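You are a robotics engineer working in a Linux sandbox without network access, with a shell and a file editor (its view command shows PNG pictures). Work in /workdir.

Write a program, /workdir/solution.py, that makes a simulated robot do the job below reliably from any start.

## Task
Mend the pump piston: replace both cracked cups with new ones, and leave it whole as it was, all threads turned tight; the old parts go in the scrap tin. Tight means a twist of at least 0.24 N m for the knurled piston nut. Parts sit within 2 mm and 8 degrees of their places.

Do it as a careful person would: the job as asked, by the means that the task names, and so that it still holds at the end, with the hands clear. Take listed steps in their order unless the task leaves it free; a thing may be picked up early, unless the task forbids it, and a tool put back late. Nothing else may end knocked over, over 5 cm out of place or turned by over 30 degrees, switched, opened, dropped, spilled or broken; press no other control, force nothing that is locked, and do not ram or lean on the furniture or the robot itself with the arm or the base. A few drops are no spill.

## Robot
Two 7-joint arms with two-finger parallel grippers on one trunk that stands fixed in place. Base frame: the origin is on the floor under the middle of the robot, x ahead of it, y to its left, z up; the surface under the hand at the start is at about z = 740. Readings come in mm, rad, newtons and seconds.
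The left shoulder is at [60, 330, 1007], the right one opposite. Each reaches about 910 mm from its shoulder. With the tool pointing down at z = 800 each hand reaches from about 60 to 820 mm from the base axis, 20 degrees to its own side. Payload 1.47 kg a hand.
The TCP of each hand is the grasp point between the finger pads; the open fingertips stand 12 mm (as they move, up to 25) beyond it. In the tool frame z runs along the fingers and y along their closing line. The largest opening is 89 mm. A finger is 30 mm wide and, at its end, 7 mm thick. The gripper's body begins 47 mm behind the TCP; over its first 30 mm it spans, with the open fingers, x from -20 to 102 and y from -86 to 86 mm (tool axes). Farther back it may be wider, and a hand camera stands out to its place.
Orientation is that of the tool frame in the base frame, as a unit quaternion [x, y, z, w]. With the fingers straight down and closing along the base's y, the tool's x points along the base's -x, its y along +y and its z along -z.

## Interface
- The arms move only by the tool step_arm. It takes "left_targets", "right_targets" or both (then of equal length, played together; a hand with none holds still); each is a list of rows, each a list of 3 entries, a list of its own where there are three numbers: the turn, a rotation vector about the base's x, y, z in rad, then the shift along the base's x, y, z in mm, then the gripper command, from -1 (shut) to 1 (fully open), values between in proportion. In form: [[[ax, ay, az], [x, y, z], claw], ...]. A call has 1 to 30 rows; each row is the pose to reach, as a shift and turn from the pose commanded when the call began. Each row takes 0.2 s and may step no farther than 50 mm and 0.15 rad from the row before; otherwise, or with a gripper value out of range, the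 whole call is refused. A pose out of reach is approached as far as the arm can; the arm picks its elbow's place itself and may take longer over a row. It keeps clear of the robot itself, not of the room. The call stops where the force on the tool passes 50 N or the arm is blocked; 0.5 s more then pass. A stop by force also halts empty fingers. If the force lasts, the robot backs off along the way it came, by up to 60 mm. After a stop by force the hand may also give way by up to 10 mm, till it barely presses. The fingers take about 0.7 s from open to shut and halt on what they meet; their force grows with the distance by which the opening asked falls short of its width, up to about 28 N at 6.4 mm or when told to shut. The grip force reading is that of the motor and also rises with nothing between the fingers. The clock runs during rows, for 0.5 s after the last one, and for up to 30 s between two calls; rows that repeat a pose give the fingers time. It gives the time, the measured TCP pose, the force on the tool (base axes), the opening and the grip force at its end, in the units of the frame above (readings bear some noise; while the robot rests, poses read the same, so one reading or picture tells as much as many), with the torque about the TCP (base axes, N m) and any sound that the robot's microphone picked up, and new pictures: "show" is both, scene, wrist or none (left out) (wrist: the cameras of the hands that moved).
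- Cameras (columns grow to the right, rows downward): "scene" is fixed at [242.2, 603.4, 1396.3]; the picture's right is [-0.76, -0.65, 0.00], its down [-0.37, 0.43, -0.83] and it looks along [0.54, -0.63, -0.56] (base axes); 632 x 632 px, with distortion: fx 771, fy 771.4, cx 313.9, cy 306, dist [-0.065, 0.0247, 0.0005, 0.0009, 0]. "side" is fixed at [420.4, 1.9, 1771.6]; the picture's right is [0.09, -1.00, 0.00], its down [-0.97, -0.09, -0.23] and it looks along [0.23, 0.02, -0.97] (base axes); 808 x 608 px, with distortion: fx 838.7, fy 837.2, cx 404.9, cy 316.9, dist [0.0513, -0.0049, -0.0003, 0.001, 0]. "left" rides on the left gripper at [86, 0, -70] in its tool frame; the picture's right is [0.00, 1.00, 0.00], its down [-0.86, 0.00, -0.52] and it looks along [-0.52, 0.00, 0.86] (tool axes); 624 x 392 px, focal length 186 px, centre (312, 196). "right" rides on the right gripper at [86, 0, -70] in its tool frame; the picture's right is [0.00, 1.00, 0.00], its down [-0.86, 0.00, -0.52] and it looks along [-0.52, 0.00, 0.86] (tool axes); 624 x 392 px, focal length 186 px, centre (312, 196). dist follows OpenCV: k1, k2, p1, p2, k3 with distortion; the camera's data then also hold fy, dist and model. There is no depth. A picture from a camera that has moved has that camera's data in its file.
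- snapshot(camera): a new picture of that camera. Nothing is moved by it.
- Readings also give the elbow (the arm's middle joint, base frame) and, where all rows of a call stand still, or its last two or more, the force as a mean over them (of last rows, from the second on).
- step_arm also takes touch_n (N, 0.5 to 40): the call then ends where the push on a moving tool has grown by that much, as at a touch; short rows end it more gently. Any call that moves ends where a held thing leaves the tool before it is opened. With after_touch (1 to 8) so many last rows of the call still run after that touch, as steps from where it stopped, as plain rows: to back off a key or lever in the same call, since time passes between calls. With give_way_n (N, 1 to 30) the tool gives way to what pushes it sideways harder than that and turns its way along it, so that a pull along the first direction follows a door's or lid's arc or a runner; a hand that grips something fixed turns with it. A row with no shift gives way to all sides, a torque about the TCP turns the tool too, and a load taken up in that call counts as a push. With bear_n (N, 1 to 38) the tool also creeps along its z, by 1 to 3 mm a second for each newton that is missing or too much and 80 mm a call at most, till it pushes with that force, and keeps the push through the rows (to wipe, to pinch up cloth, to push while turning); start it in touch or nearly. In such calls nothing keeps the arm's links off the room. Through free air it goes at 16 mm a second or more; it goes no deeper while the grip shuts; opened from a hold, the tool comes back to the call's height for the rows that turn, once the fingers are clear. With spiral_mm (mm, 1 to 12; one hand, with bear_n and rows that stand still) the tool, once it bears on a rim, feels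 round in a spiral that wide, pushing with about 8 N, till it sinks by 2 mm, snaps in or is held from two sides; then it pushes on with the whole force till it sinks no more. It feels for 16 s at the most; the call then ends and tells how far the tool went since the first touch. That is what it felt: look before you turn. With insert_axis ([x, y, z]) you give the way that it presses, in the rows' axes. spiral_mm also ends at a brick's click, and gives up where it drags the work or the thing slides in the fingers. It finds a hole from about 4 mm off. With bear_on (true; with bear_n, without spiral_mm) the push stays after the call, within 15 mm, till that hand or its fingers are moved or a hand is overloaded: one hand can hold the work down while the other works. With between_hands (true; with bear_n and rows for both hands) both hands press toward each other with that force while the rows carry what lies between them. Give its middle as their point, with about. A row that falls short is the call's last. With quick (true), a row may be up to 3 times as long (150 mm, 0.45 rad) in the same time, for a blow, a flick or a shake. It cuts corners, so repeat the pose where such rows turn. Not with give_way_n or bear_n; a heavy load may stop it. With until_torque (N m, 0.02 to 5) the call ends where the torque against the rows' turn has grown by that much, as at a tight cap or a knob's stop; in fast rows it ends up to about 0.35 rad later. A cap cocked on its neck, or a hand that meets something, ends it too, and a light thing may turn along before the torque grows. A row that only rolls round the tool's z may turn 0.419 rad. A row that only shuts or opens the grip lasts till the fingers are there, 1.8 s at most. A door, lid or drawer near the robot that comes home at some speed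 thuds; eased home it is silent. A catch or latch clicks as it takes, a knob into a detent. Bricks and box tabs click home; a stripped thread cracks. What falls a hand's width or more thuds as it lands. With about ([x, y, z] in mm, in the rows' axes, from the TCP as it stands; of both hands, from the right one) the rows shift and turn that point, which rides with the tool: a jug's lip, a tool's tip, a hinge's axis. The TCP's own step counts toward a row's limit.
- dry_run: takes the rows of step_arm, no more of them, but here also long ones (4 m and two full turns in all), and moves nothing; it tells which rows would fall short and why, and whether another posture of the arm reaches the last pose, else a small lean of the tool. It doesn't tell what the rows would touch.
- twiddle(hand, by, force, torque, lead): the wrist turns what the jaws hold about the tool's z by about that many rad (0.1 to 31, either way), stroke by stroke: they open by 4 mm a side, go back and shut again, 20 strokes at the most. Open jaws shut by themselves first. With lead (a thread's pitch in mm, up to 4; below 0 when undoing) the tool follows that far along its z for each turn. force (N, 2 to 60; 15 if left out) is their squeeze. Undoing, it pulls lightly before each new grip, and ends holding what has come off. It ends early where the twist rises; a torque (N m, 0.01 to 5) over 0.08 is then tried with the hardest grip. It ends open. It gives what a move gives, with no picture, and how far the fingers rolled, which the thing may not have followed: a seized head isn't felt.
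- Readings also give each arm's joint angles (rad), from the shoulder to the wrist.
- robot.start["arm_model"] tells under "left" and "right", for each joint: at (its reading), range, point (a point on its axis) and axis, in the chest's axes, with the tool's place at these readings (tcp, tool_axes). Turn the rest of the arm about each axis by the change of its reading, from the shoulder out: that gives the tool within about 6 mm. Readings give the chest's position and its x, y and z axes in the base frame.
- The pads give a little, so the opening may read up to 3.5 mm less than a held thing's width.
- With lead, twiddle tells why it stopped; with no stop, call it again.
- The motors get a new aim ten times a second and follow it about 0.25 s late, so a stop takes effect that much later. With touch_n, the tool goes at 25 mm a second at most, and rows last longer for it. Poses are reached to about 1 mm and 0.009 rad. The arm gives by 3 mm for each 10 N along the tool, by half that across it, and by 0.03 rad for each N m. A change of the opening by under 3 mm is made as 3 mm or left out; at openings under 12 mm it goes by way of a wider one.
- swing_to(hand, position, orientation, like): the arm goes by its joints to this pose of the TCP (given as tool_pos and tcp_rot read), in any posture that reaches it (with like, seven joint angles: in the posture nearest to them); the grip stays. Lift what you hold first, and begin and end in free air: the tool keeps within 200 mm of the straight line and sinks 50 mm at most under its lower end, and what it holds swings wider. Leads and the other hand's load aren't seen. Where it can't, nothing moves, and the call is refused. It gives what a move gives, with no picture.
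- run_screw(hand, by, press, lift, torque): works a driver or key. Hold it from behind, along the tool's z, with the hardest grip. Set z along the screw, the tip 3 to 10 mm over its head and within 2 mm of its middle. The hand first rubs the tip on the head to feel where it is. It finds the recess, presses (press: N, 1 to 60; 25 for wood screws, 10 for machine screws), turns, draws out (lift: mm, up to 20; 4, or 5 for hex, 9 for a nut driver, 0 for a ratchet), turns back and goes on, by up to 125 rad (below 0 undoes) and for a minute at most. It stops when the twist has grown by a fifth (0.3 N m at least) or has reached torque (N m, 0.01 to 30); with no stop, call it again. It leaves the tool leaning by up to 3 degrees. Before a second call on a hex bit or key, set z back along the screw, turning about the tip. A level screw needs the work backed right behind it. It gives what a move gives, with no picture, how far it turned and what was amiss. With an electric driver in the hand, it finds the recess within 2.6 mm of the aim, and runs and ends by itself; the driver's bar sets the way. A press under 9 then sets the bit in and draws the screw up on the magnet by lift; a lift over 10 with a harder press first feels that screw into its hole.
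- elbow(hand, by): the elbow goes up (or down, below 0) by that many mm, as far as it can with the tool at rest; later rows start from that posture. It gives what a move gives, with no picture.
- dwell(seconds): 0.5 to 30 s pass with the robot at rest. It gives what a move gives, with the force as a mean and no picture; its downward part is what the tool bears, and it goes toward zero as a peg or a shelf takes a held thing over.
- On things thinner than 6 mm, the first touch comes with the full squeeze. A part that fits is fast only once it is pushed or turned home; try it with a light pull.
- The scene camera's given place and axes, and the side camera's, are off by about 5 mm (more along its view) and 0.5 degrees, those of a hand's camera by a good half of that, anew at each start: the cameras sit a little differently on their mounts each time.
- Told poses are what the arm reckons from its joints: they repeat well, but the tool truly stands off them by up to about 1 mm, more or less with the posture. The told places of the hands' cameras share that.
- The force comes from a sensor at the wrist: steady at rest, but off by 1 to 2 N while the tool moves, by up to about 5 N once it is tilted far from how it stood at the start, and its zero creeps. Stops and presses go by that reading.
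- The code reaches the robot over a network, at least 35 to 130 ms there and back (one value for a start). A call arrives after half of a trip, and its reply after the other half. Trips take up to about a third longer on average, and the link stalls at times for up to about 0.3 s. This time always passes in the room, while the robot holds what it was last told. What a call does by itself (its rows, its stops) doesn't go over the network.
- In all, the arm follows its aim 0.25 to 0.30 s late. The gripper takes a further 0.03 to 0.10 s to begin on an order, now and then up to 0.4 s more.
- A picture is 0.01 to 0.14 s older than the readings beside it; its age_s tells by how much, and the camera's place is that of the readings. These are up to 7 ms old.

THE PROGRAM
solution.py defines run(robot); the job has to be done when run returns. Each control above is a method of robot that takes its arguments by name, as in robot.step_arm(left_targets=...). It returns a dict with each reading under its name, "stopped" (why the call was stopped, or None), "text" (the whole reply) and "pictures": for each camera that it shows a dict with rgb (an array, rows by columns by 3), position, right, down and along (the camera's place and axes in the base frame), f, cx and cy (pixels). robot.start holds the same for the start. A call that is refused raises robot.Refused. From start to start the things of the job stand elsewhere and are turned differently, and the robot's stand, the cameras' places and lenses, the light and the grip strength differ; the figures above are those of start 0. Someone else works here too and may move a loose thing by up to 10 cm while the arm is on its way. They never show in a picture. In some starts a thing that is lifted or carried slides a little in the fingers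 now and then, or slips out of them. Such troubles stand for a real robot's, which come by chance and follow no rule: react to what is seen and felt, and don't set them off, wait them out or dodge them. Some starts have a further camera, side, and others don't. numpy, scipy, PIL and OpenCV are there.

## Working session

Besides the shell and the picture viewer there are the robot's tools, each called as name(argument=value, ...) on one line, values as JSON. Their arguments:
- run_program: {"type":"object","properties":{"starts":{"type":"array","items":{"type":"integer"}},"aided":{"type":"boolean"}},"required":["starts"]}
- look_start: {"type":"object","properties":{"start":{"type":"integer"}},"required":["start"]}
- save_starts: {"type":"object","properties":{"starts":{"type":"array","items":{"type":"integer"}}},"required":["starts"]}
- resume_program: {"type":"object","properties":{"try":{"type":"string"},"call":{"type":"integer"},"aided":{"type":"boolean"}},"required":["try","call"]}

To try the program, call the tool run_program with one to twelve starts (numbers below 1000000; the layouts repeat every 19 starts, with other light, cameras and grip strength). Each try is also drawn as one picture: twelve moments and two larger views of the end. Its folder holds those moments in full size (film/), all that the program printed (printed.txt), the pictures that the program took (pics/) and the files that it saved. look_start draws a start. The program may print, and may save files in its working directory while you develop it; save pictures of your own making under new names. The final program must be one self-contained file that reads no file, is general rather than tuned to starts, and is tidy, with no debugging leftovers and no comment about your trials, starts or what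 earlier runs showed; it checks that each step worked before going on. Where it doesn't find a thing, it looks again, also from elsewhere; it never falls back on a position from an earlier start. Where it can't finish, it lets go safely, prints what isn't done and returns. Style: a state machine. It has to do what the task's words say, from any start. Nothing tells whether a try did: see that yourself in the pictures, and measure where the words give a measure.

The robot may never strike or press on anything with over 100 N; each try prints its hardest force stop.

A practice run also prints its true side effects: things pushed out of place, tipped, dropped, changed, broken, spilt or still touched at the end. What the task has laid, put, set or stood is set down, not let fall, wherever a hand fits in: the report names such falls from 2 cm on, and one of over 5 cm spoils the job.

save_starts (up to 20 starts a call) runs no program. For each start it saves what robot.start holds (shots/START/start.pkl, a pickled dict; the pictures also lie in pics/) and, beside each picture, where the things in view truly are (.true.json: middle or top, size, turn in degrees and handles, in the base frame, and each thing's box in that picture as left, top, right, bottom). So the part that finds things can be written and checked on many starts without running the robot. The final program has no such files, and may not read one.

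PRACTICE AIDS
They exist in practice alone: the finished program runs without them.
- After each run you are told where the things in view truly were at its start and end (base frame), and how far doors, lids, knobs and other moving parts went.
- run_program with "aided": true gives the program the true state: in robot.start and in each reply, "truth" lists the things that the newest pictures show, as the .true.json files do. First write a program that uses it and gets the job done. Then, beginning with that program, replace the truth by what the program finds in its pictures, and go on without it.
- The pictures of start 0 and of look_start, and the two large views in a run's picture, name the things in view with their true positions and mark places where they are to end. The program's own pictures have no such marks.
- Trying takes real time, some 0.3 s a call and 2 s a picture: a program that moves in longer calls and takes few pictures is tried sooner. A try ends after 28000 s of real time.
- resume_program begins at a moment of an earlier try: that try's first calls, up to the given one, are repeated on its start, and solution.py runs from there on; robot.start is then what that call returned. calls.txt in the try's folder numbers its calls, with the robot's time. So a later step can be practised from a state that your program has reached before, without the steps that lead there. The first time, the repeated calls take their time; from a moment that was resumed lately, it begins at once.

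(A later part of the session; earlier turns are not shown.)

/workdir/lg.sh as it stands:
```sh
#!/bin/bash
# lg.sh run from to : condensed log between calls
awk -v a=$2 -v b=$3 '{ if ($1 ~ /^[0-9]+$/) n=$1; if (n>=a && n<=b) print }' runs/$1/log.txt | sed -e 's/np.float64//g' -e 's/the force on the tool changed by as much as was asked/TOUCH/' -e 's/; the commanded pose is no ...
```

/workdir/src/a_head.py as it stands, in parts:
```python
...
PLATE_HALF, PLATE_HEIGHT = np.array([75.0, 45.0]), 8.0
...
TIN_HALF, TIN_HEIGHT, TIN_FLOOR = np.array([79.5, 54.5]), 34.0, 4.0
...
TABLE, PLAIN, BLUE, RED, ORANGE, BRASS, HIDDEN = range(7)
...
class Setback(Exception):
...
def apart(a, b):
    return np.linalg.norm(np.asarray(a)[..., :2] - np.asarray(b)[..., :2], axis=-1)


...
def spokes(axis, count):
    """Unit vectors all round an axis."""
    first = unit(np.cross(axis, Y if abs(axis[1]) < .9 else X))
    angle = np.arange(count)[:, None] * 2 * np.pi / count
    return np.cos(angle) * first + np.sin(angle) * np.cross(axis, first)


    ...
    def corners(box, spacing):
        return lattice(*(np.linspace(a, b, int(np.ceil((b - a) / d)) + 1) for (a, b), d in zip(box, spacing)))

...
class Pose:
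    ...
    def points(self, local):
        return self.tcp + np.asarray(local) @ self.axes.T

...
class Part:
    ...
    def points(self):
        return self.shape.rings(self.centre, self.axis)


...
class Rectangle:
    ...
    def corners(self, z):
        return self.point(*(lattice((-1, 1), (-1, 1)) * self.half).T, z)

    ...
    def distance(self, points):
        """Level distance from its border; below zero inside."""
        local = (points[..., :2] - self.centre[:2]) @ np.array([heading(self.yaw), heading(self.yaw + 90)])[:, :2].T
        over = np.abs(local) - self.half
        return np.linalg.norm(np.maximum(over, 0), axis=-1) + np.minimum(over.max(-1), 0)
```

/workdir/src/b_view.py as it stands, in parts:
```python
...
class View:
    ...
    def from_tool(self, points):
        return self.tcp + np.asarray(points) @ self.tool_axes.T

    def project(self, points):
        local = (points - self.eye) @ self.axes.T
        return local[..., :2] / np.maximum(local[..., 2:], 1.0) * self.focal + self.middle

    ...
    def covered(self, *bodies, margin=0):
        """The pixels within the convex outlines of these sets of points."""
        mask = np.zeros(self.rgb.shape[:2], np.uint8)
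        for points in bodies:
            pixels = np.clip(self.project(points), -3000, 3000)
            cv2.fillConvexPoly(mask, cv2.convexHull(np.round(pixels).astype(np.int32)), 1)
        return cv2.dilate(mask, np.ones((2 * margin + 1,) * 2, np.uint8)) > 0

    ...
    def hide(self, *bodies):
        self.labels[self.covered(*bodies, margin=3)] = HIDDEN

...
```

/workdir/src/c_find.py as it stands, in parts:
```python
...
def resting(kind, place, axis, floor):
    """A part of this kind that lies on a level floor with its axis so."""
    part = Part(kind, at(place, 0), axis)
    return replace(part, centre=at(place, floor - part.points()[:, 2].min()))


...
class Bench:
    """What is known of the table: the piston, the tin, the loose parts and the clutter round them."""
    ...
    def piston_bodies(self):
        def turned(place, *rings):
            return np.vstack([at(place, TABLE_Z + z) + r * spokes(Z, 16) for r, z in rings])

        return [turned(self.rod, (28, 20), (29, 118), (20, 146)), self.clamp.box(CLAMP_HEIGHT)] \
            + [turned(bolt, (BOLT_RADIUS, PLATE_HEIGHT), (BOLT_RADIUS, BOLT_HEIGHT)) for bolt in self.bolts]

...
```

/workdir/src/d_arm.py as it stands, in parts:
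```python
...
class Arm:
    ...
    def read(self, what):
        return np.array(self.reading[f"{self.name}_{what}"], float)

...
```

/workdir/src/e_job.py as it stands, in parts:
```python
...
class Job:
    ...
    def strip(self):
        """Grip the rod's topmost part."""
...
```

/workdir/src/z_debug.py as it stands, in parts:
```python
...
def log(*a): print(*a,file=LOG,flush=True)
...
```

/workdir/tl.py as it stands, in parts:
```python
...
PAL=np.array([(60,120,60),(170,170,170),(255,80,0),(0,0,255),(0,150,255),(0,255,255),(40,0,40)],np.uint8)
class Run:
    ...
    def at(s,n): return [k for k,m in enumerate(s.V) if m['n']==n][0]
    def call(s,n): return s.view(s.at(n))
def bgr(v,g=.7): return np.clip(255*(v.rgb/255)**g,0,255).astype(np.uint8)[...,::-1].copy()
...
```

```bash
cd /workdir; python - <<'EOF'
import re
for r in ('017_start35','017_start26'):
    print(r); last={}
    for l in open(f'runs/{r}/log.txt'):
        if l.startswith(('==','!!')) and ('SETBACK' in l): print(l.strip())
        m=re.match(r'\s*(\d+) t=\S+ (\w) .* p=(\[.*?\]) .* J=(\[.*?\]) el=(\d+)',l)
        if m:
            J=eval(m[4]); h=m[2]
            if h not in last or abs(J[2]-last[h][2])>.45:
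                print(m[1],h,[round(x) for x in eval(m[3])],J,m[5]); last[h]=J
EOF
```

```text
017_start35
1 l [359, 157, 1172] [1.2, -0.4, -0.5, 1.8, -0.2, 1.7, -2.4] 1292
3 r [362, -146, 1108] [1.0, -0.4, -0.4, 2.0, -0.1, 1.5, -2.4] 1293
26 r [650, -59, 906] [1.0, 0.9, -0.9, 1.2, 0.7, 1.3, 0.2] 1170
32 r [649, -60, 920] [0.7, 0.7, -0.4, 1.2, 0.3, 1.3, -2.6] 1200
34 r [649, -59, 920] [1.1, 1.0, -1.2, 1.2, 0.9, 1.5, 2.2] 1150
37 r [649, -58, 898] [0.7, 0.7, -0.3, 1.3, 0.2, 1.2, -2.7] 1198
41 r [649, -59, 898] [1.1, 1.0, -1.2, 1.2, 0.9, 1.4, 2.2] 1142
44 r [649, -58, 900] [0.7, 0.7, -0.4, 1.3, 0.3, 1.2, -2.8] 1198
48 r [650, -60, 900] [1.1, 1.0, -1.2, 1.2, 0.9, 1.4, 2.2] 1144
51 r [649, -58, 901] [0.7, 0.7, -0.4, 1.3, 0.2, 1.2, -2.7] 1198
55 r [649, -59, 900] [1.1, 1.0, -1.2, 1.2, 0.9, 1.4, 2.2] 1146
58 r [649, -58, 902] [0.7, 0.7, -0.4, 1.3, 0.3, 1.2, -2.8] 1197
62 r [649, -59, 903] [1.1, 1.0, -1.2, 1.2, 0.9, 1.4, 2.2] 1144
65 r [649, -58, 904] [0.7, 0.7, -0.4, 1.3, 0.3, 1.2, -2.7] 1198
69 r [649, -59, 904] [1.1, 1.0, -1.2, 1.2, 0.9, 1.4, 2.2] 1144
72 r [649, -58, 906] [0.7, 0.7, -0.4, 1.3, 0.3, 1.2, -2.8] 1198
76 r [649, -59, 906] [1.1, 1.0, -1.2, 1.2, 0.9, 1.5, 2.2] 1144
79 r [649, -58, 907] [0.7, 0.7, -0.3, 1.2, 0.2, 1.2, -2.7] 1199
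83 r [649, -58, 907] [1.1, 1.0, -1.2, 1.2, 0.9, 1.4, 2.2] 1146
86 r [649, -59, 908] [0.7, 0.7, -0.4, 1.2, 0.3, 1.2, -2.8] 1198
149 l [615, 87, 936] [1.1, 0.8, -1.1, 1.4, 0.7, 1.4, -0.2] 1200
161 l [463, 230, 973] [2.2, 0.4, -2.1, 2.2, 0.4, 1.2, -0.7] 1285
162 l [309, 330, 1000] [2.7, 0.9, -2.8, 2.6, 0.3, 1.4, -2.9] 1232
!! SETBACK the spacer slipped out of the right hand
186 r [649, -59, 920] [1.0, 0.9, -0.9, 1.2, 0.7, 1.4, 0.4] 1174
188 r [649, -59, 920] [0.7, 0.7, -0.4, 1.2, 0.3, 1.3, -2.3] 1198
207 l [538, 80, 936] [2.8, -0.4, -2.2, 1.8, -0.4, 1.1, -2.3] 1263
217 l [537, 79, 936] [2.4, -0.4, -1.7, 2.1, -0.8, 0.8, -2.0] 1274
220 l [537, 79, 769] [2.8, -0.7, -2.2, 2.1, -1.3, 0.7, -1.6] 1216
236 l [747, 7, 936] [3.1, -1.3, -1.6, 0.9, -1.4, 1.4, 0.2] 1080
280 l [311, 330, 1000] [1.7, -1.7, -0.7, 2.5, -0.9, 2.1, -1.4] 1019
306 r [420, -100, 980] [0.5, -0.1, 0.1, 2.2, 0.0, 1.1, -0.0] 1304
320 l [641, 170, 960] [2.6, -1.3, -1.4, 1.4, -1.3, 1.8, 0.6] 1105
!! SETBACK the cracked cup is not to be seen
!! SETBACK the left arm fell short of its goal
339 l [309, 331, 1000] [1.5, -1.6, -0.7, 2.5, -0.8, 2.0, -1.5] 1051
017_start26
1 l [338, 197, 1150] [1.1, -0.6, -0.4, 2.0, -0.2, 1.7, -2.4] 1276
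3 r [366, -137, 1148] [1.0, -0.4, -0.3, 1.9, -0.1, 1.6, -2.5] 1297
26 r [650, -10, 906] [0.9, 0.9, -0.8, 1.0, 0.6, 1.4, 0.3] 1152
32 r [649, -10, 919] [0.7, 0.8, -0.3, 1.0, 0.2, 1.3, -2.6] 1174
34 r [649, -10, 920] [1.0, 1.0, -1.1, 1.0, 0.9, 1.5, 2.3] 1136
37 r [649, -9, 898] [0.7, 0.8, -0.3, 1.1, 0.2, 1.3, -2.7] 1172
41 r [649, -9, 898] [1.0, 1.1, -1.1, 1.0, 0.9, 1.5, 2.3] 1131
44 r [650, -10, 899] [0.7, 0.8, -0.3, 1.1, 0.2, 1.3, -2.7] 1172
48 r [649, -10, 899] [1.0, 1.0, -1.1, 1.0, 0.9, 1.5, 2.3] 1132
51 r [649, -10, 901] [0.7, 0.8, -0.3, 1.1, 0.2, 1.3, -2.7] 1173
55 r [649, -10, 901] [1.0, 1.1, -1.1, 1.0, 0.9, 1.5, 2.3] 1131
58 r [649, -10, 903] [0.7, 0.8, -0.3, 1.1, 0.3, 1.3, -2.7] 1172
62 r [649, -10, 902] [1.0, 1.0, -1.1, 1.0, 0.9, 1.5, 2.3] 1133
65 r [649, -10, 904] [0.7, 0.8, -0.3, 1.1, 0.2, 1.3, -2.7] 1173
69 r [649, -9, 903] [1.0, 1.0, -1.1, 1.0, 0.9, 1.5, 2.3] 1133
72 r [649, -10, 905] [0.7, 0.8, -0.3, 1.1, 0.3, 1.3, -2.7] 1173
76 r [649, -10, 905] [1.0, 1.1, -1.1, 1.0, 0.9, 1.5, 2.3] 1131
79 r [650, -10, 907] [0.7, 0.8, -0.3, 1.1, 0.3, 1.3, -2.7] 1173
83 r [650, -10, 906] [1.0, 1.1, -1.1, 1.0, 0.9, 1.5, 2.3] 1131
86 r [649, -10, 908] [0.7, 0.8, -0.3, 1.1, 0.3, 1.3, -2.7] 1173
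318 r [650, -10, 905] [1.0, 1.1, -1.2, 1.0, 0.9, 1.5, 2.2] 1126
320 r [649, -10, 905] [0.7, 0.8, -0.4, 1.1, 0.3, 1.3, -2.8] 1171
323 r [650, -10, 903] [1.0, 1.1, -1.1, 1.0, 0.9, 1.5, 2.2] 1129
325 r [650, -11, 903] [0.7, 0.8, -0.4, 1.1, 0.3, 1.3, -2.8] 1171
328 r [650, -10, 902] [1.0, 1.1, -1.1, 1.0, 0.9, 1.5, 2.3] 1130
330 r [650, -11, 902] [0.7, 0.8, -0.4, 1.1, 0.3, 1.3, -2.8] 1171
333 r [650, -10, 900] [1.0, 1.1, -1.1, 1.0, 0.9, 1.5, 2.2] 1127
335 r [650, -11, 901] [0.7, 0.8, -0.4, 1.1, 0.3, 1.3, -2.7] 1172
338 r [650, -10, 899] [1.0, 1.1, -1.1, 1.0, 0.9, 1.5, 2.2] 1126
340 r [650, -11, 898] [0.7, 0.8, -0.4, 1.1, 0.3, 1.3, -2.7] 1171
343 r [650, -10, 897] [1.0, 1.1, -1.1, 1.0, 0.9, 1.5, 2.2] 1126
345 r [650, -10, 898] [0.7, 0.8, -0.4, 1.1, 0.3, 1.3, -2.7] 1172
361 r [649, -10, 920] [0.5, 0.8, 0.1, 1.0, -0.1, 1.3, -2.4] 1178
```

View /workdir/runs/017_start35/film.png

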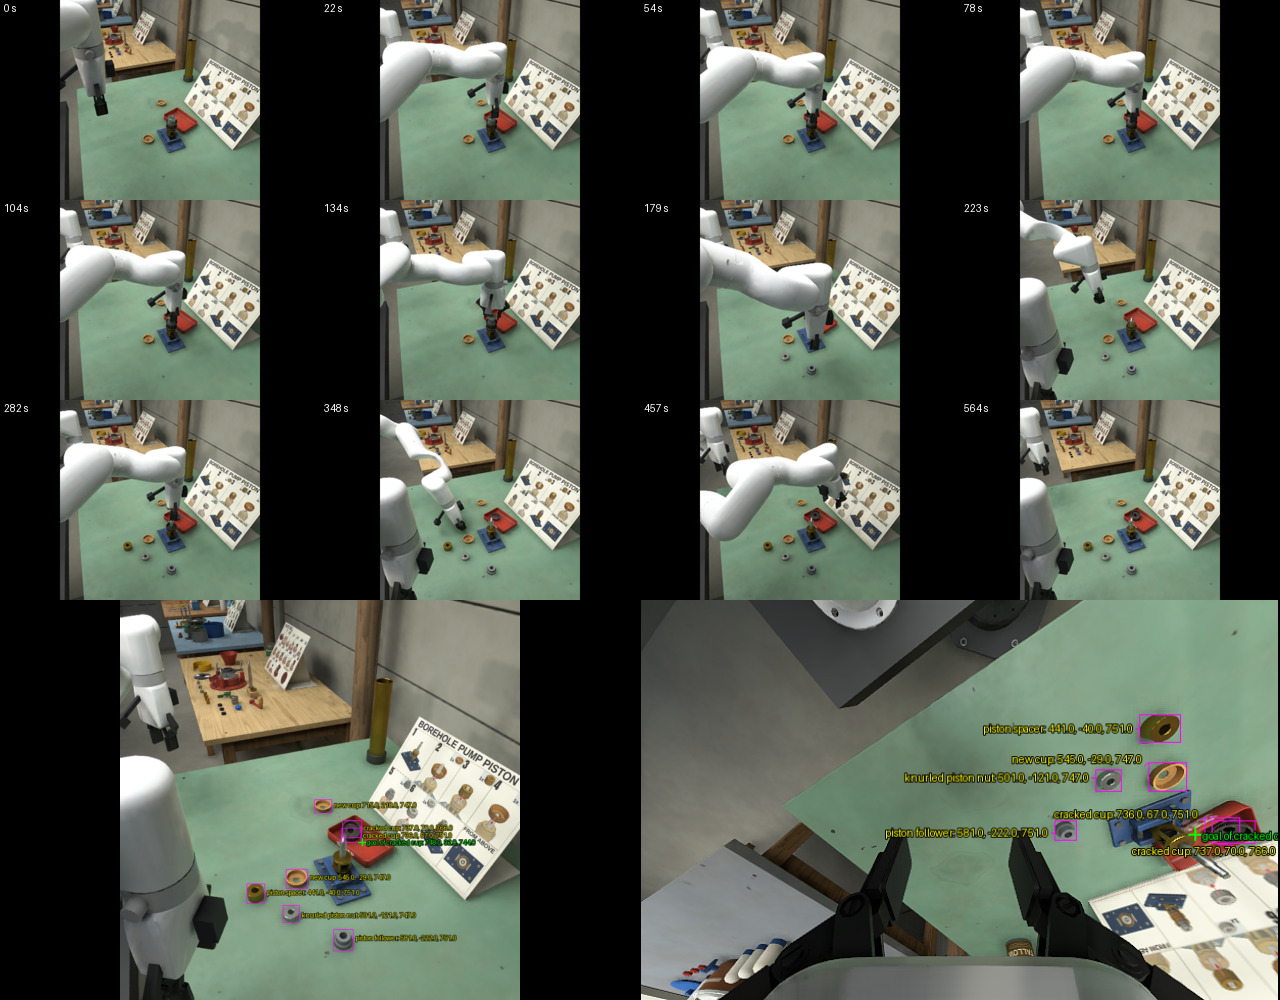

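```bash
cd /workdir && ./lg.sh 017_start35 228 282 | sed -e 's/(cup[^)]*),* *//g' -e 's/(nut[^)]*),* *//g' -e 's/(spacer[^)]*),* *//g' -e 's/(follower[^)]*),* *//g' -e 's/F=.*Tz=[^ ]*//' | cut -c1-220
```

```text
 228 t=359.7 l step n6 d=[0, 0, -130.9] w=0.00 p=[542.7, 79, 804.8]  g=68.5/0 J=[2.8, -1, -2.1, 1.5, -0.6, 1.4, -2.3] el=1143   
 229 look left 
  BENCH ([745, 30.8], 108) [(cracked cup, 736.9, 67.3, 1, 0.74, 1), (cracked cup, 539.6, 78.5, 1, 0.87, 0.87), ] 0.2s
  PICK cracked cup [539.6, 78.5, 747.5] [0, 0, 1] 0.87 
 230 t=362.4 l step n9 d=[-0.7, -0.6, -36] w=0.00 p=[542.4, 79, 769.4]  g=68.5/0.1 J=[2.9, -1.1, -2.1, 1.5, -0.7, 1.3, -2.3] el=1126 {touch_n: 6}  
 231 t=363.9 l step n1 d=[0, 0, 0] w=0.00 p=[542.1, 78.1, 770]  g=48.4/10.5 J=[2.9, -1.1, -2.1, 1.5, -0.7, 1.3, -2.3] el=1126   
 232 t=364.9 l step n2 d=[0, 0, 30] w=0.00 p=[541.7, 79, 799.2]  g=48.4/9.9 J=[2.8, -1, -2.1, 1.5, -0.6, 1.4, -2.3] el=1138   
== put_in_tin [] owed 1 doubt None
 233 t=366.5 l step n4 d=[0, 0, 136.9] w=0.00 p=[541.7, 78.6, 936.3]  g=48.4/10.2 J=[2.8, -0.9, -2, 1.3, -0.5, 1.7, -2.3] el=1181   
 234 t=367.6 l step n3 d=[0, 0, 0] w=0.35 p=[541.3, 78.7, 936.1]  g=48.4/9.7 J=[2.6, -0.6, -1.9, 1.8, -0.6, 1.2, -2.2] el=1234   
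 235 t=372.2 l step n19 d=[114.6, -29.8, 0] w=2.48 p=[657, 48.6, 936.5]  g=48.4/9.5 J=[3.1, -1, -2.1, 1, -0.8, 1.5, 0.2] el=1153   
 236 t=374.2 l step n4 d=[95.3, -44.9, 0] w=0.35 p=[747.2, 6.6, 936.4]  g=48.4/9.8 J=[3.1, -1.3, -1.6, 0.9, -1.4, 1.4, 0.2] el=1080   [left hand out of reach, approached as far as the arm can: row 3 (row 3: joint 1 at it
 237 t=375.8 l step n2 d=[5, -2.7, -0.4] w=0.01 p=[749, 6, 936.4]  g=48.4/10.1 J=[3.1, -1.3, -1.6, 0.9, -1.4, 1.4, 0.2] el=1079   [left hand out of reach, approached as far as the arm can: row 1 (row 1: joint 1 at its en
 238 look left (held, cracked cup, [754.5, 2.3, 914.4], )
  BENCH ([745, 30.8], 108) [(cracked cup, 736.9, 67.3, 1, 0.74, 1), ] 0.7s
 239 t=377.7 l step n2 d=[0, 0, 0] w=0.00 p=[749, 6, 936.4]  g=48.4/10.2 J=[3.1, -1.3, -1.6, 0.9, -1.4, 1.4, 0.2] el=1079   
 240 t=378.8 l step n2 d=[3.2, -2.1, -0.4] w=0.01 p=[752.3, 5.8, 935.1]  g=48.4/10.3 J=[3.1, -1.4, -1.5, 0.9, -1.5, 1.4, 0.2] el=1072   
 241 look left (held, cracked cup, [754.5, 2.3, 914.4], )
  BENCH ([745, 30.8], 108) [(cracked cup, 736.9, 67.3, 1, 0.74, 1), ] 0.8s
 242 t=381 l step n2 d=[0, 0, 0] w=0.00 p=[752.3, 5.7, 935.4]  g=48.4/9.8 J=[3.1, -1.4, -1.5, 0.9, -1.5, 1.4, 0.2] el=1072   
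 243 look left (held, cracked cup, [754.5, 2.3, 914.4], )
  BENCH ([745, 30.8], 108) [(cracked cup, 736.9, 67.3, 1, 0.74, 1), ] 0.9s
 244 t=383.3 l step n2 d=[0, 0, 0] w=0.00 p=[752.3, 5.7, 935.4]  g=48.4/10.2 J=[3.1, -1.4, -1.5, 0.9, -1.5, 1.4, 0.2] el=1072   
 245 look left (held, cracked cup, [754.5, 2.3, 914.4], )
  BENCH ([745, 30.8], 108) [(cracked cup, 736.9, 67.3, 1, 0.74, 1), ] 0.7s
== park [] owed 1 doubt None
 246 t=385.5 l step n3 d=[-95.3, 44.9, 0] w=0.35 p=[656.4, 48, 935]  g=48.4/10.3 J=[3, -1.3, -1.5, 1, -1.3, 1.8, 0.3] el=1098   
 247 t=390 l step n19 d=[-114.1, 31.3, 0] w=2.48 p=[542.6, 79.5, 934.9]  g=48.4/10 J=[2.6, -1.4, -1.3, 1.7, -1.3, 1.8, -1.9] el=1073   
 248 t=391.4 l step n4 d=[0, 0, 0] w=0.35 p=[542.4, 79.2, 935.6]  g=48.4/10 J=[2.8, -1.4, -1.3, 1.3, -1.1, 2, -2] el=1072   
 249 look left (held, cracked cup, [540, 80, 914.4], )
  BENCH ([745, 30.8], 108) [(cracked cup, 736.9, 67.3, 1, 0.74, 1), ] 0.3s
 250 t=393.1 l step n4 d=[0, 0, -128.9] w=0.00 p=[542.8, 79.6, 805.9]  g=48.4/10.1 J=[2.7, -1.6, -1.5, 1.4, -1.3, 1.8, -2] el=1011   
 251 t=396.6 l step n15 d=[0, 0, -44] w=0.00 p=[542.7, 79.9, 769.8]  g=48.4/10.2 J=[2.7, -1.6, -1.5, 1.4, -1.3, 1.8, -2] el=993 {touch_n: 3} stopped in row 14 (left hand): TOUCH; the commanded pose now lies on the rows l
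 252 t=397.5 l step n1 d=[0, 0, 0] w=0.00 p=[542.7, 79.9, 769.8]  g=65.7/0 J=[2.7, -1.6, -1.5, 1.4, -1.3, 1.8, -2] el=993   
 253 t=398.9 l step n4 d=[0, 0, 40] w=0.01 p=[542.7, 79.3, 810.7]  g=65.7/0.1 J=[2.7, -1.6, -1.4, 1.4, -1.3, 1.9, -2] el=1013   
 254 look left 
  BENCH ([745, 30.8], 108) [(cracked cup, 736.9, 67.3, 1, 0.74, 1), (cracked cup, 540.1, 79.2, 1, 0.86, 0.86), ] 0.3s
== scrap [] owed 1 doubt None
 255 t=403.4 l step n5 d=[0.2, -0.5, 126.2] w=0.01 p=[542.5, 79.1, 936.6]  g=65.7/0.1 J=[2.8, -1.4, -1.3, 1.3, -1.1, 2, -2] el=1074   
 256 t=404.2 l step n1 d=[0, 0, 0] w=0.00 p=[542.5, 79.2, 936.6]  g=68.5/0.1 J=[2.8, -1.4, -1.3, 1.3, -1.1, 2, -2] el=1074   
 257 look left 
  BENCH ([745, 30.8], 108) [(cracked cup, 736.9, 67.3, 1, 0.74, 1), (cracked cup, 540.1, 79.2, 1, 0.86, 1), ] 0.3s
 258 t=406.4 l step n6 d=[0, 0, -130.9] w=0.00 p=[543, 78.6, 804.9]  g=68.5/0 J=[2.7, -1.6, -1.4, 1.4, -1.3, 1.9, -2] el=1010   
 259 look left 
  BENCH ([745, 30.8], 108) [(cracked cup, 736.9, 67.3, 1, 0.74, 1), (cracked cup, 540.5, 79, 1, 0.86, 0.86), ] 0.2s
  PICK cracked cup [540.5, 79, 747.5] [0, 0, 1] 0.86 
 260 t=409.1 l step n9 d=[0.4, -0.2, -36] w=0.00 p=[543.4, 79.3, 769.6]  g=68.5/0 J=[2.7, -1.6, -1.5, 1.4, -1.3, 1.8, -2] el=995 {touch_n: 6}  
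 261 t=410 l step n1 d=[0, 0, 0] w=0.00 p=[543.3, 79, 770.1]  g=48.7/9.4 J=[2.7, -1.6, -1.5, 1.4, -1.3, 1.8, -2] el=997   
 262 t=411 l step n2 d=[0, 0, 30] w=0.00 p=[543.8, 78.9, 799.4]  g=48.7/9.3 J=[2.7, -1.6, -1.5, 1.4, -1.3, 1.8, -2] el=1011   
== put_in_tin [] owed 1 doubt None
 263 t=412.6 l step n4 d=[0, 0, 136.9] w=0.00 p=[543.7, 79.2, 936.7]  g=48.7/8.8 J=[2.8, -1.4, -1.3, 1.3, -1.1, 2, -2] el=1076   
 264 t=413.7 l step n3 d=[0, 0, 0] w=0.35 p=[542.8, 78.1, 936.6]  g=48.7/8.9 J=[2.6, -1.4, -1.3, 1.7, -1.3, 1.8, -1.9] el=1080   
 265 t=418.1 l step n19 d=[113.7, -30.3, 0] w=2.48 p=[656.7, 48.3, 936.7]  g=48.7/9.5 J=[3, -1.3, -1.5, 1, -1.3, 1.8, 0.3] el=1100   
 266 t=419.3 l step n4 d=[95.3, -44.9, 0] w=0.35 p=[742.3, 8.2, 936.4]  g=48.7/9.5 J=[3.1, -1.3, -1.6, 0.9, -1.4, 1.4, 0.2] el=1079   [left hand out of reach, approached as far as the arm can: row 3 (row 3: joint 1 at it
 267 t=420.1 l step n2 d=[9.9, -4.3, -0.4] w=0.04 p=[747.7, 5.6, 936]  g=48.7/9.2 J=[3.1, -1.3, -1.6, 0.9, -1.5, 1.4, 0.2] el=1078   [left hand out of reach, approached as far as the arm can: row 1 (row 1: joint 1 at its
 268 look left (held, cracked cup, [754.5, 2.3, 914.4], )
  BENCH ([745, 30.8], 108) [(cracked cup, 736.9, 67.3, 1, 0.74, 1), (cracked cup, 758.6, -37.2, 0, 0.49, 0.26)] 2.0s
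 269 t=423.9 l step n4 d=[-21.6, 67, 0] w=0.28 p=[726.1, 73.3, 935.9]  g=48.4/8.6 J=[2.8, -1.3, -1.5, 1.2, -1.4, 1.4, -0.1] el=1077   
 270 t=424.9 l step n2 d=[4.5, -2.4, 0.1] w=0.02 p=[730.9, 71.1, 935.6]  g=48.4/8.6 J=[2.8, -1.4, -1.5, 1.2, -1.4, 1.4, -0.1] el=1074   
 271 look left (held, cracked cup, [732.4, 68.7, 914.4], )
  BENCH ([747.4, 33.9], 107) [(cracked cup, 736.9, 67.3, 1, 0.74, 1), (cracked cup, 758.6, -37.2, 0, 0.49, 0.26)] 2.0s
 272 t=428.6 l step n3 d=[3.8, 3.8, 0] w=0.34 p=[734.3, 74.1, 935.6]  g=48.4/8.9 J=[2.8, -1.4, -1.5, 1, -1.3, 1.5, -0.5] el=1069   
 273 t=429.9 l step n3 d=[0, 0, -104.9] w=0.00 p=[734.3, 74.1, 830.5]  g=48.4/8.5 J=[2.8, -1.5, -1.6, 1.1, -1.4, 1.3, -0.5] el=1023   
 274 t=433.4 l step n15 d=[0, 0, -44] w=0.00 p=[734.5, 74.3, 788.3]  g=48.4/8.6 J=[2.8, -1.6, -1.6, 1.1, -1.4, 1.2, -0.5] el=1005 {touch_n: 3}  
 275 t=434.4 l step n1 d=[0, 0, 0] w=0.00 p=[734.5, 74.6, 787.1]  g=59.5/0 J=[2.8, -1.6, -1.6, 1.1, -1.4, 1.2, -0.5] el=1004   
 276 t=435.8 l step n4 d=[0, 0, 40] w=0.00 p=[734.5, 74.2, 827.3]  g=59.5/0 J=[2.8, -1.5, -1.5, 1.1, -1.4, 1.3, -0.5] el=1019   
 277 look left 
  BENCH ([747, 34.7], 107) [(cracked cup, 736.9, 67.3, 1, 0.74, 0), (cracked cup, 758.6, -37.2, 0, 0.49, 0.26)] 4.0s
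== scrap [] owed 1 doubt None
 278 t=441.5 l step n3 d=[0, 0, 108.9] w=0.00 p=[734.4, 74.5, 936.4]  g=59.5/0 J=[2.8, -1.4, -1.5, 1, -1.3, 1.4, -0.5] el=1070   
 279 t=443.5 l step n3 d=[-57.4, 21.7, 0] w=0.35 p=[678.7, 97.7, 936.3]  g=59.5/0.2 J=[2.9, -1.2, -1.6, 1, -1.3, 1.7, -0.4] el=1103   
 280 t=447 l step n11 d=[-367.2, 233.7, 64] w=1.38 p=[310.8, 330, 999.9]  g=59.5/0 J=[1.7, -1.7, -0.7, 2.5, -0.9, 2.1, -1.4] el=1019   
 281 t=451.1 r step n17 d=[358.7, 255.1, -64] w=2.22 p=[668, -74.6, 935.8]  g=65.1/0.1 J=[0.6, 0.7, -0.3, 1.1, 0.2, 1.3, -0.1] el=1190   
 282 t=452.4 r step n3 d=[88, 36.9, 0] w=0.26 p=[756.2, -36.9, 936.3]  g=65.1/0.1 J=[0.5, 0.9, -0.2, 0.8, 0.2, 1.1, -0.1] el=1136   
```

```bash
cd /workdir && python - <<'EOF'
from tl import *
R=Run('017_start35'); ims=[]
for n in (238,268,277):
    v=R.call(n); b=Bench(); b.rod=R.meta['rod']; b.plate=Rectangle(b.rod[:2],R.meta['fixture'][1],PLATE_HALF); v.hide(*b.piston_bodies())
    m=R.V[R.at(n)]
    if m['held'] is not None: v.hide(v.from_tool(Part(*m['held']).points()))
    im=bgr(v); u=np.round(v.project(at((758.6,-37.2),765))).astype(int); cv2.circle(im,tuple(u),6,(255,255,0),1)
    ims.append(np.hstack([im,PAL[v.labels]]))
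cv2.imwrite('m2.png',np.vstack(ims))
EOF
```

```text
(no output)
```

View /workdir/m2.png

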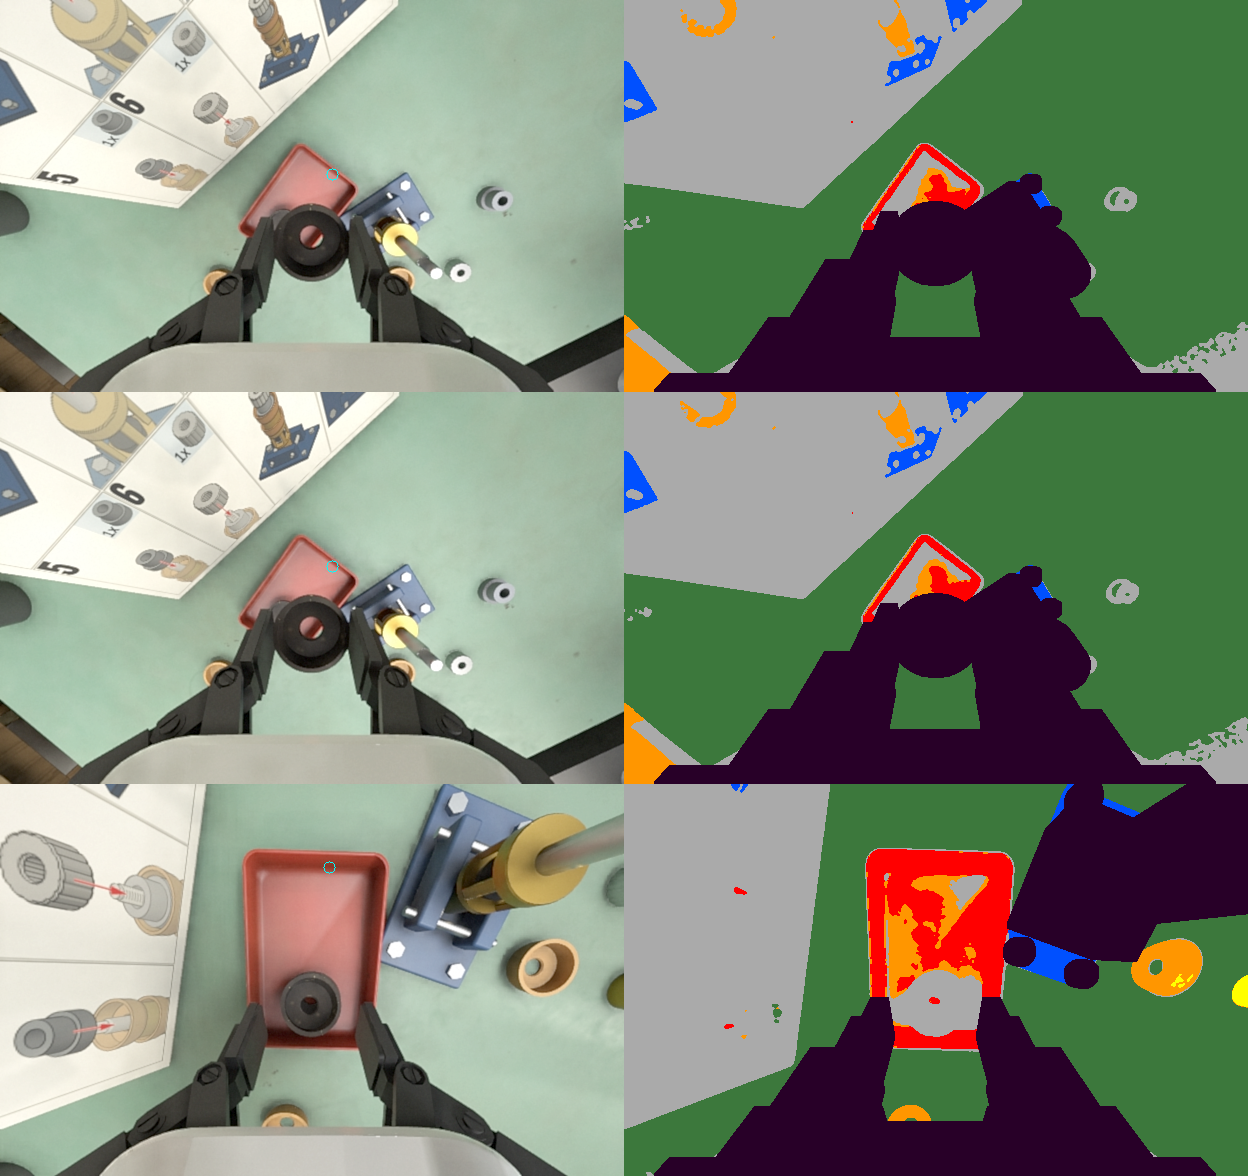

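```bash
cd /workdir && cat > col.py <<'EOF'
from tl import *
import matplotlib; 
EOF
python - <<'EOF'
from tl import *
from collections import defaultdict
S=defaultdict(list); rng=np.random.default_rng(0)
for d in sorted(glob.glob('runs/01[67]_*')):
    R=Run(d); L=open(d+'/log.txt').read().split('\n')
    for i,l in enumerate(L):
        if not l.startswith('  BENCH ([') or 'held' in L[i-1] or 'look' not in L[i-1]: continue
        if rng.random()>.35: continue
        n=int(L[i-1].split()[0]); 
        try: tin,parts=eval('('+l[8:l.rindex(']')+1].replace(') [','), [',1)+')')
        except Exception as e: continue
        v=R.call(n); T=Rectangle(np.array(tin[0]),tin[1],TIN_HALF)
        P=[(resting(p[0],p[1:3],Z,740+4*(T.distance(np.array(p[1:3]))<0)),p[4]) for p in parts if p[3]==1]
        b=Bench(); b.rod=R.meta['rod']; b.plate=Rectangle(b.rod[:2],R.meta['fixture'][1],PLATE_HALF); v.hide(*b.piston_bodies())
        ok=v.labels!=HIDDEN
        def take(name,m):
            t=v.tones[m&ok]
            if len(t)>60: S[name].append(t[rng.choice(len(t),150)])
        for p,sc in P:
            if sc>.65 and np.linalg.norm(p.centre-v.eye)<300:
                m=cv2.erode(v.covered(p.points()).astype(np.uint8),np.ones((5,5),np.uint8))>0
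                m&=~v.covered(at(p.centre,p.centre[2]-4)+14*spokes(Z,12))
                take(p.kind+(' in tin' if T.distance(p.centre)<0 else ''),m)
        if apart(T.centre,v.eye)<220:
            m=v.covered(replace(T,half=T.half-12).corners(760))
            if P: m&=~v.covered(*(p.points() for p,_ in P),margin=6)
            take('tin',m)
pickle.dump(dict(S),open('col.pkl','wb'))
im=np.zeros((1000,1200,3),np.uint8)
C={'tin':(0,0,255),'cup':(0,150,255),'spacer':(0,255,255),'cracked cup':(255,255,255),'cracked cup in tin':(255,0,255),'nut':(255,200,0),'follower':(0,255,0)}
for k,c in C.items():
    t=np.vstack(S[k]); t=t[rng.choice(len(t),3000)]; print(k,len(S[k]),np.percentile(t,(5,50,95),axis=0).round(2).T.tolist())
    for a,b_,g in t:
        cv2.circle(im,(int(200+a*550),int(130-b_*300)),0,c,-1); cv2.circle(im,(int(200+a*550),int(650-g*150)),0,c,-1)
for x in (0,.25,.5,.75,1): cv2.line(im,(int(200+x*550),0),(int(200+x*550),1000),(60,60,60))
for y in (0,-.5): cv2.line(im,(0,int(130-y*300)),(1200,int(130-y*300)),(60,60,60))
for y in (0,-1): cv2.line(im,(0,int(650-y*150)),(1200,int(650-y*150)),(60,60,60))
cv2.imwrite('m2.png',im)
EOF
```

```text
tin 9 [[0.6, 0.93, 1.1], [-0.07, 0.01, 0.1], [-1.44, -0.83, -0.5]]
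cup 85 [[0.42, 0.5, 0.61], [-0.51, -0.34, -0.25], [-0.99, -0.39, 0.03]]
spacer 29 [[0.16, 0.39, 0.44], [-0.94, -0.66, -0.46], [-1.34, -0.65, 0.09]]
cracked cup 20 [[0.22, 0.26, 0.29], [0.04, 0.1, 0.13], [-1.92, -1.06, -0.74]]
cracked cup in tin 7 [[0.23, 0.26, 0.36], [0.03, 0.1, 0.14], [-1.78, -1.05, -0.75]]
nut 87 [[-0.02, 0.17, 0.2], [-0.02, 0.14, 0.25], [-0.74, -0.08, 0.48]]
follower 63 [[0.03, 0.16, 0.18], [0.07, 0.18, 0.2], [-1.02, -0.42, 0.19]]
```

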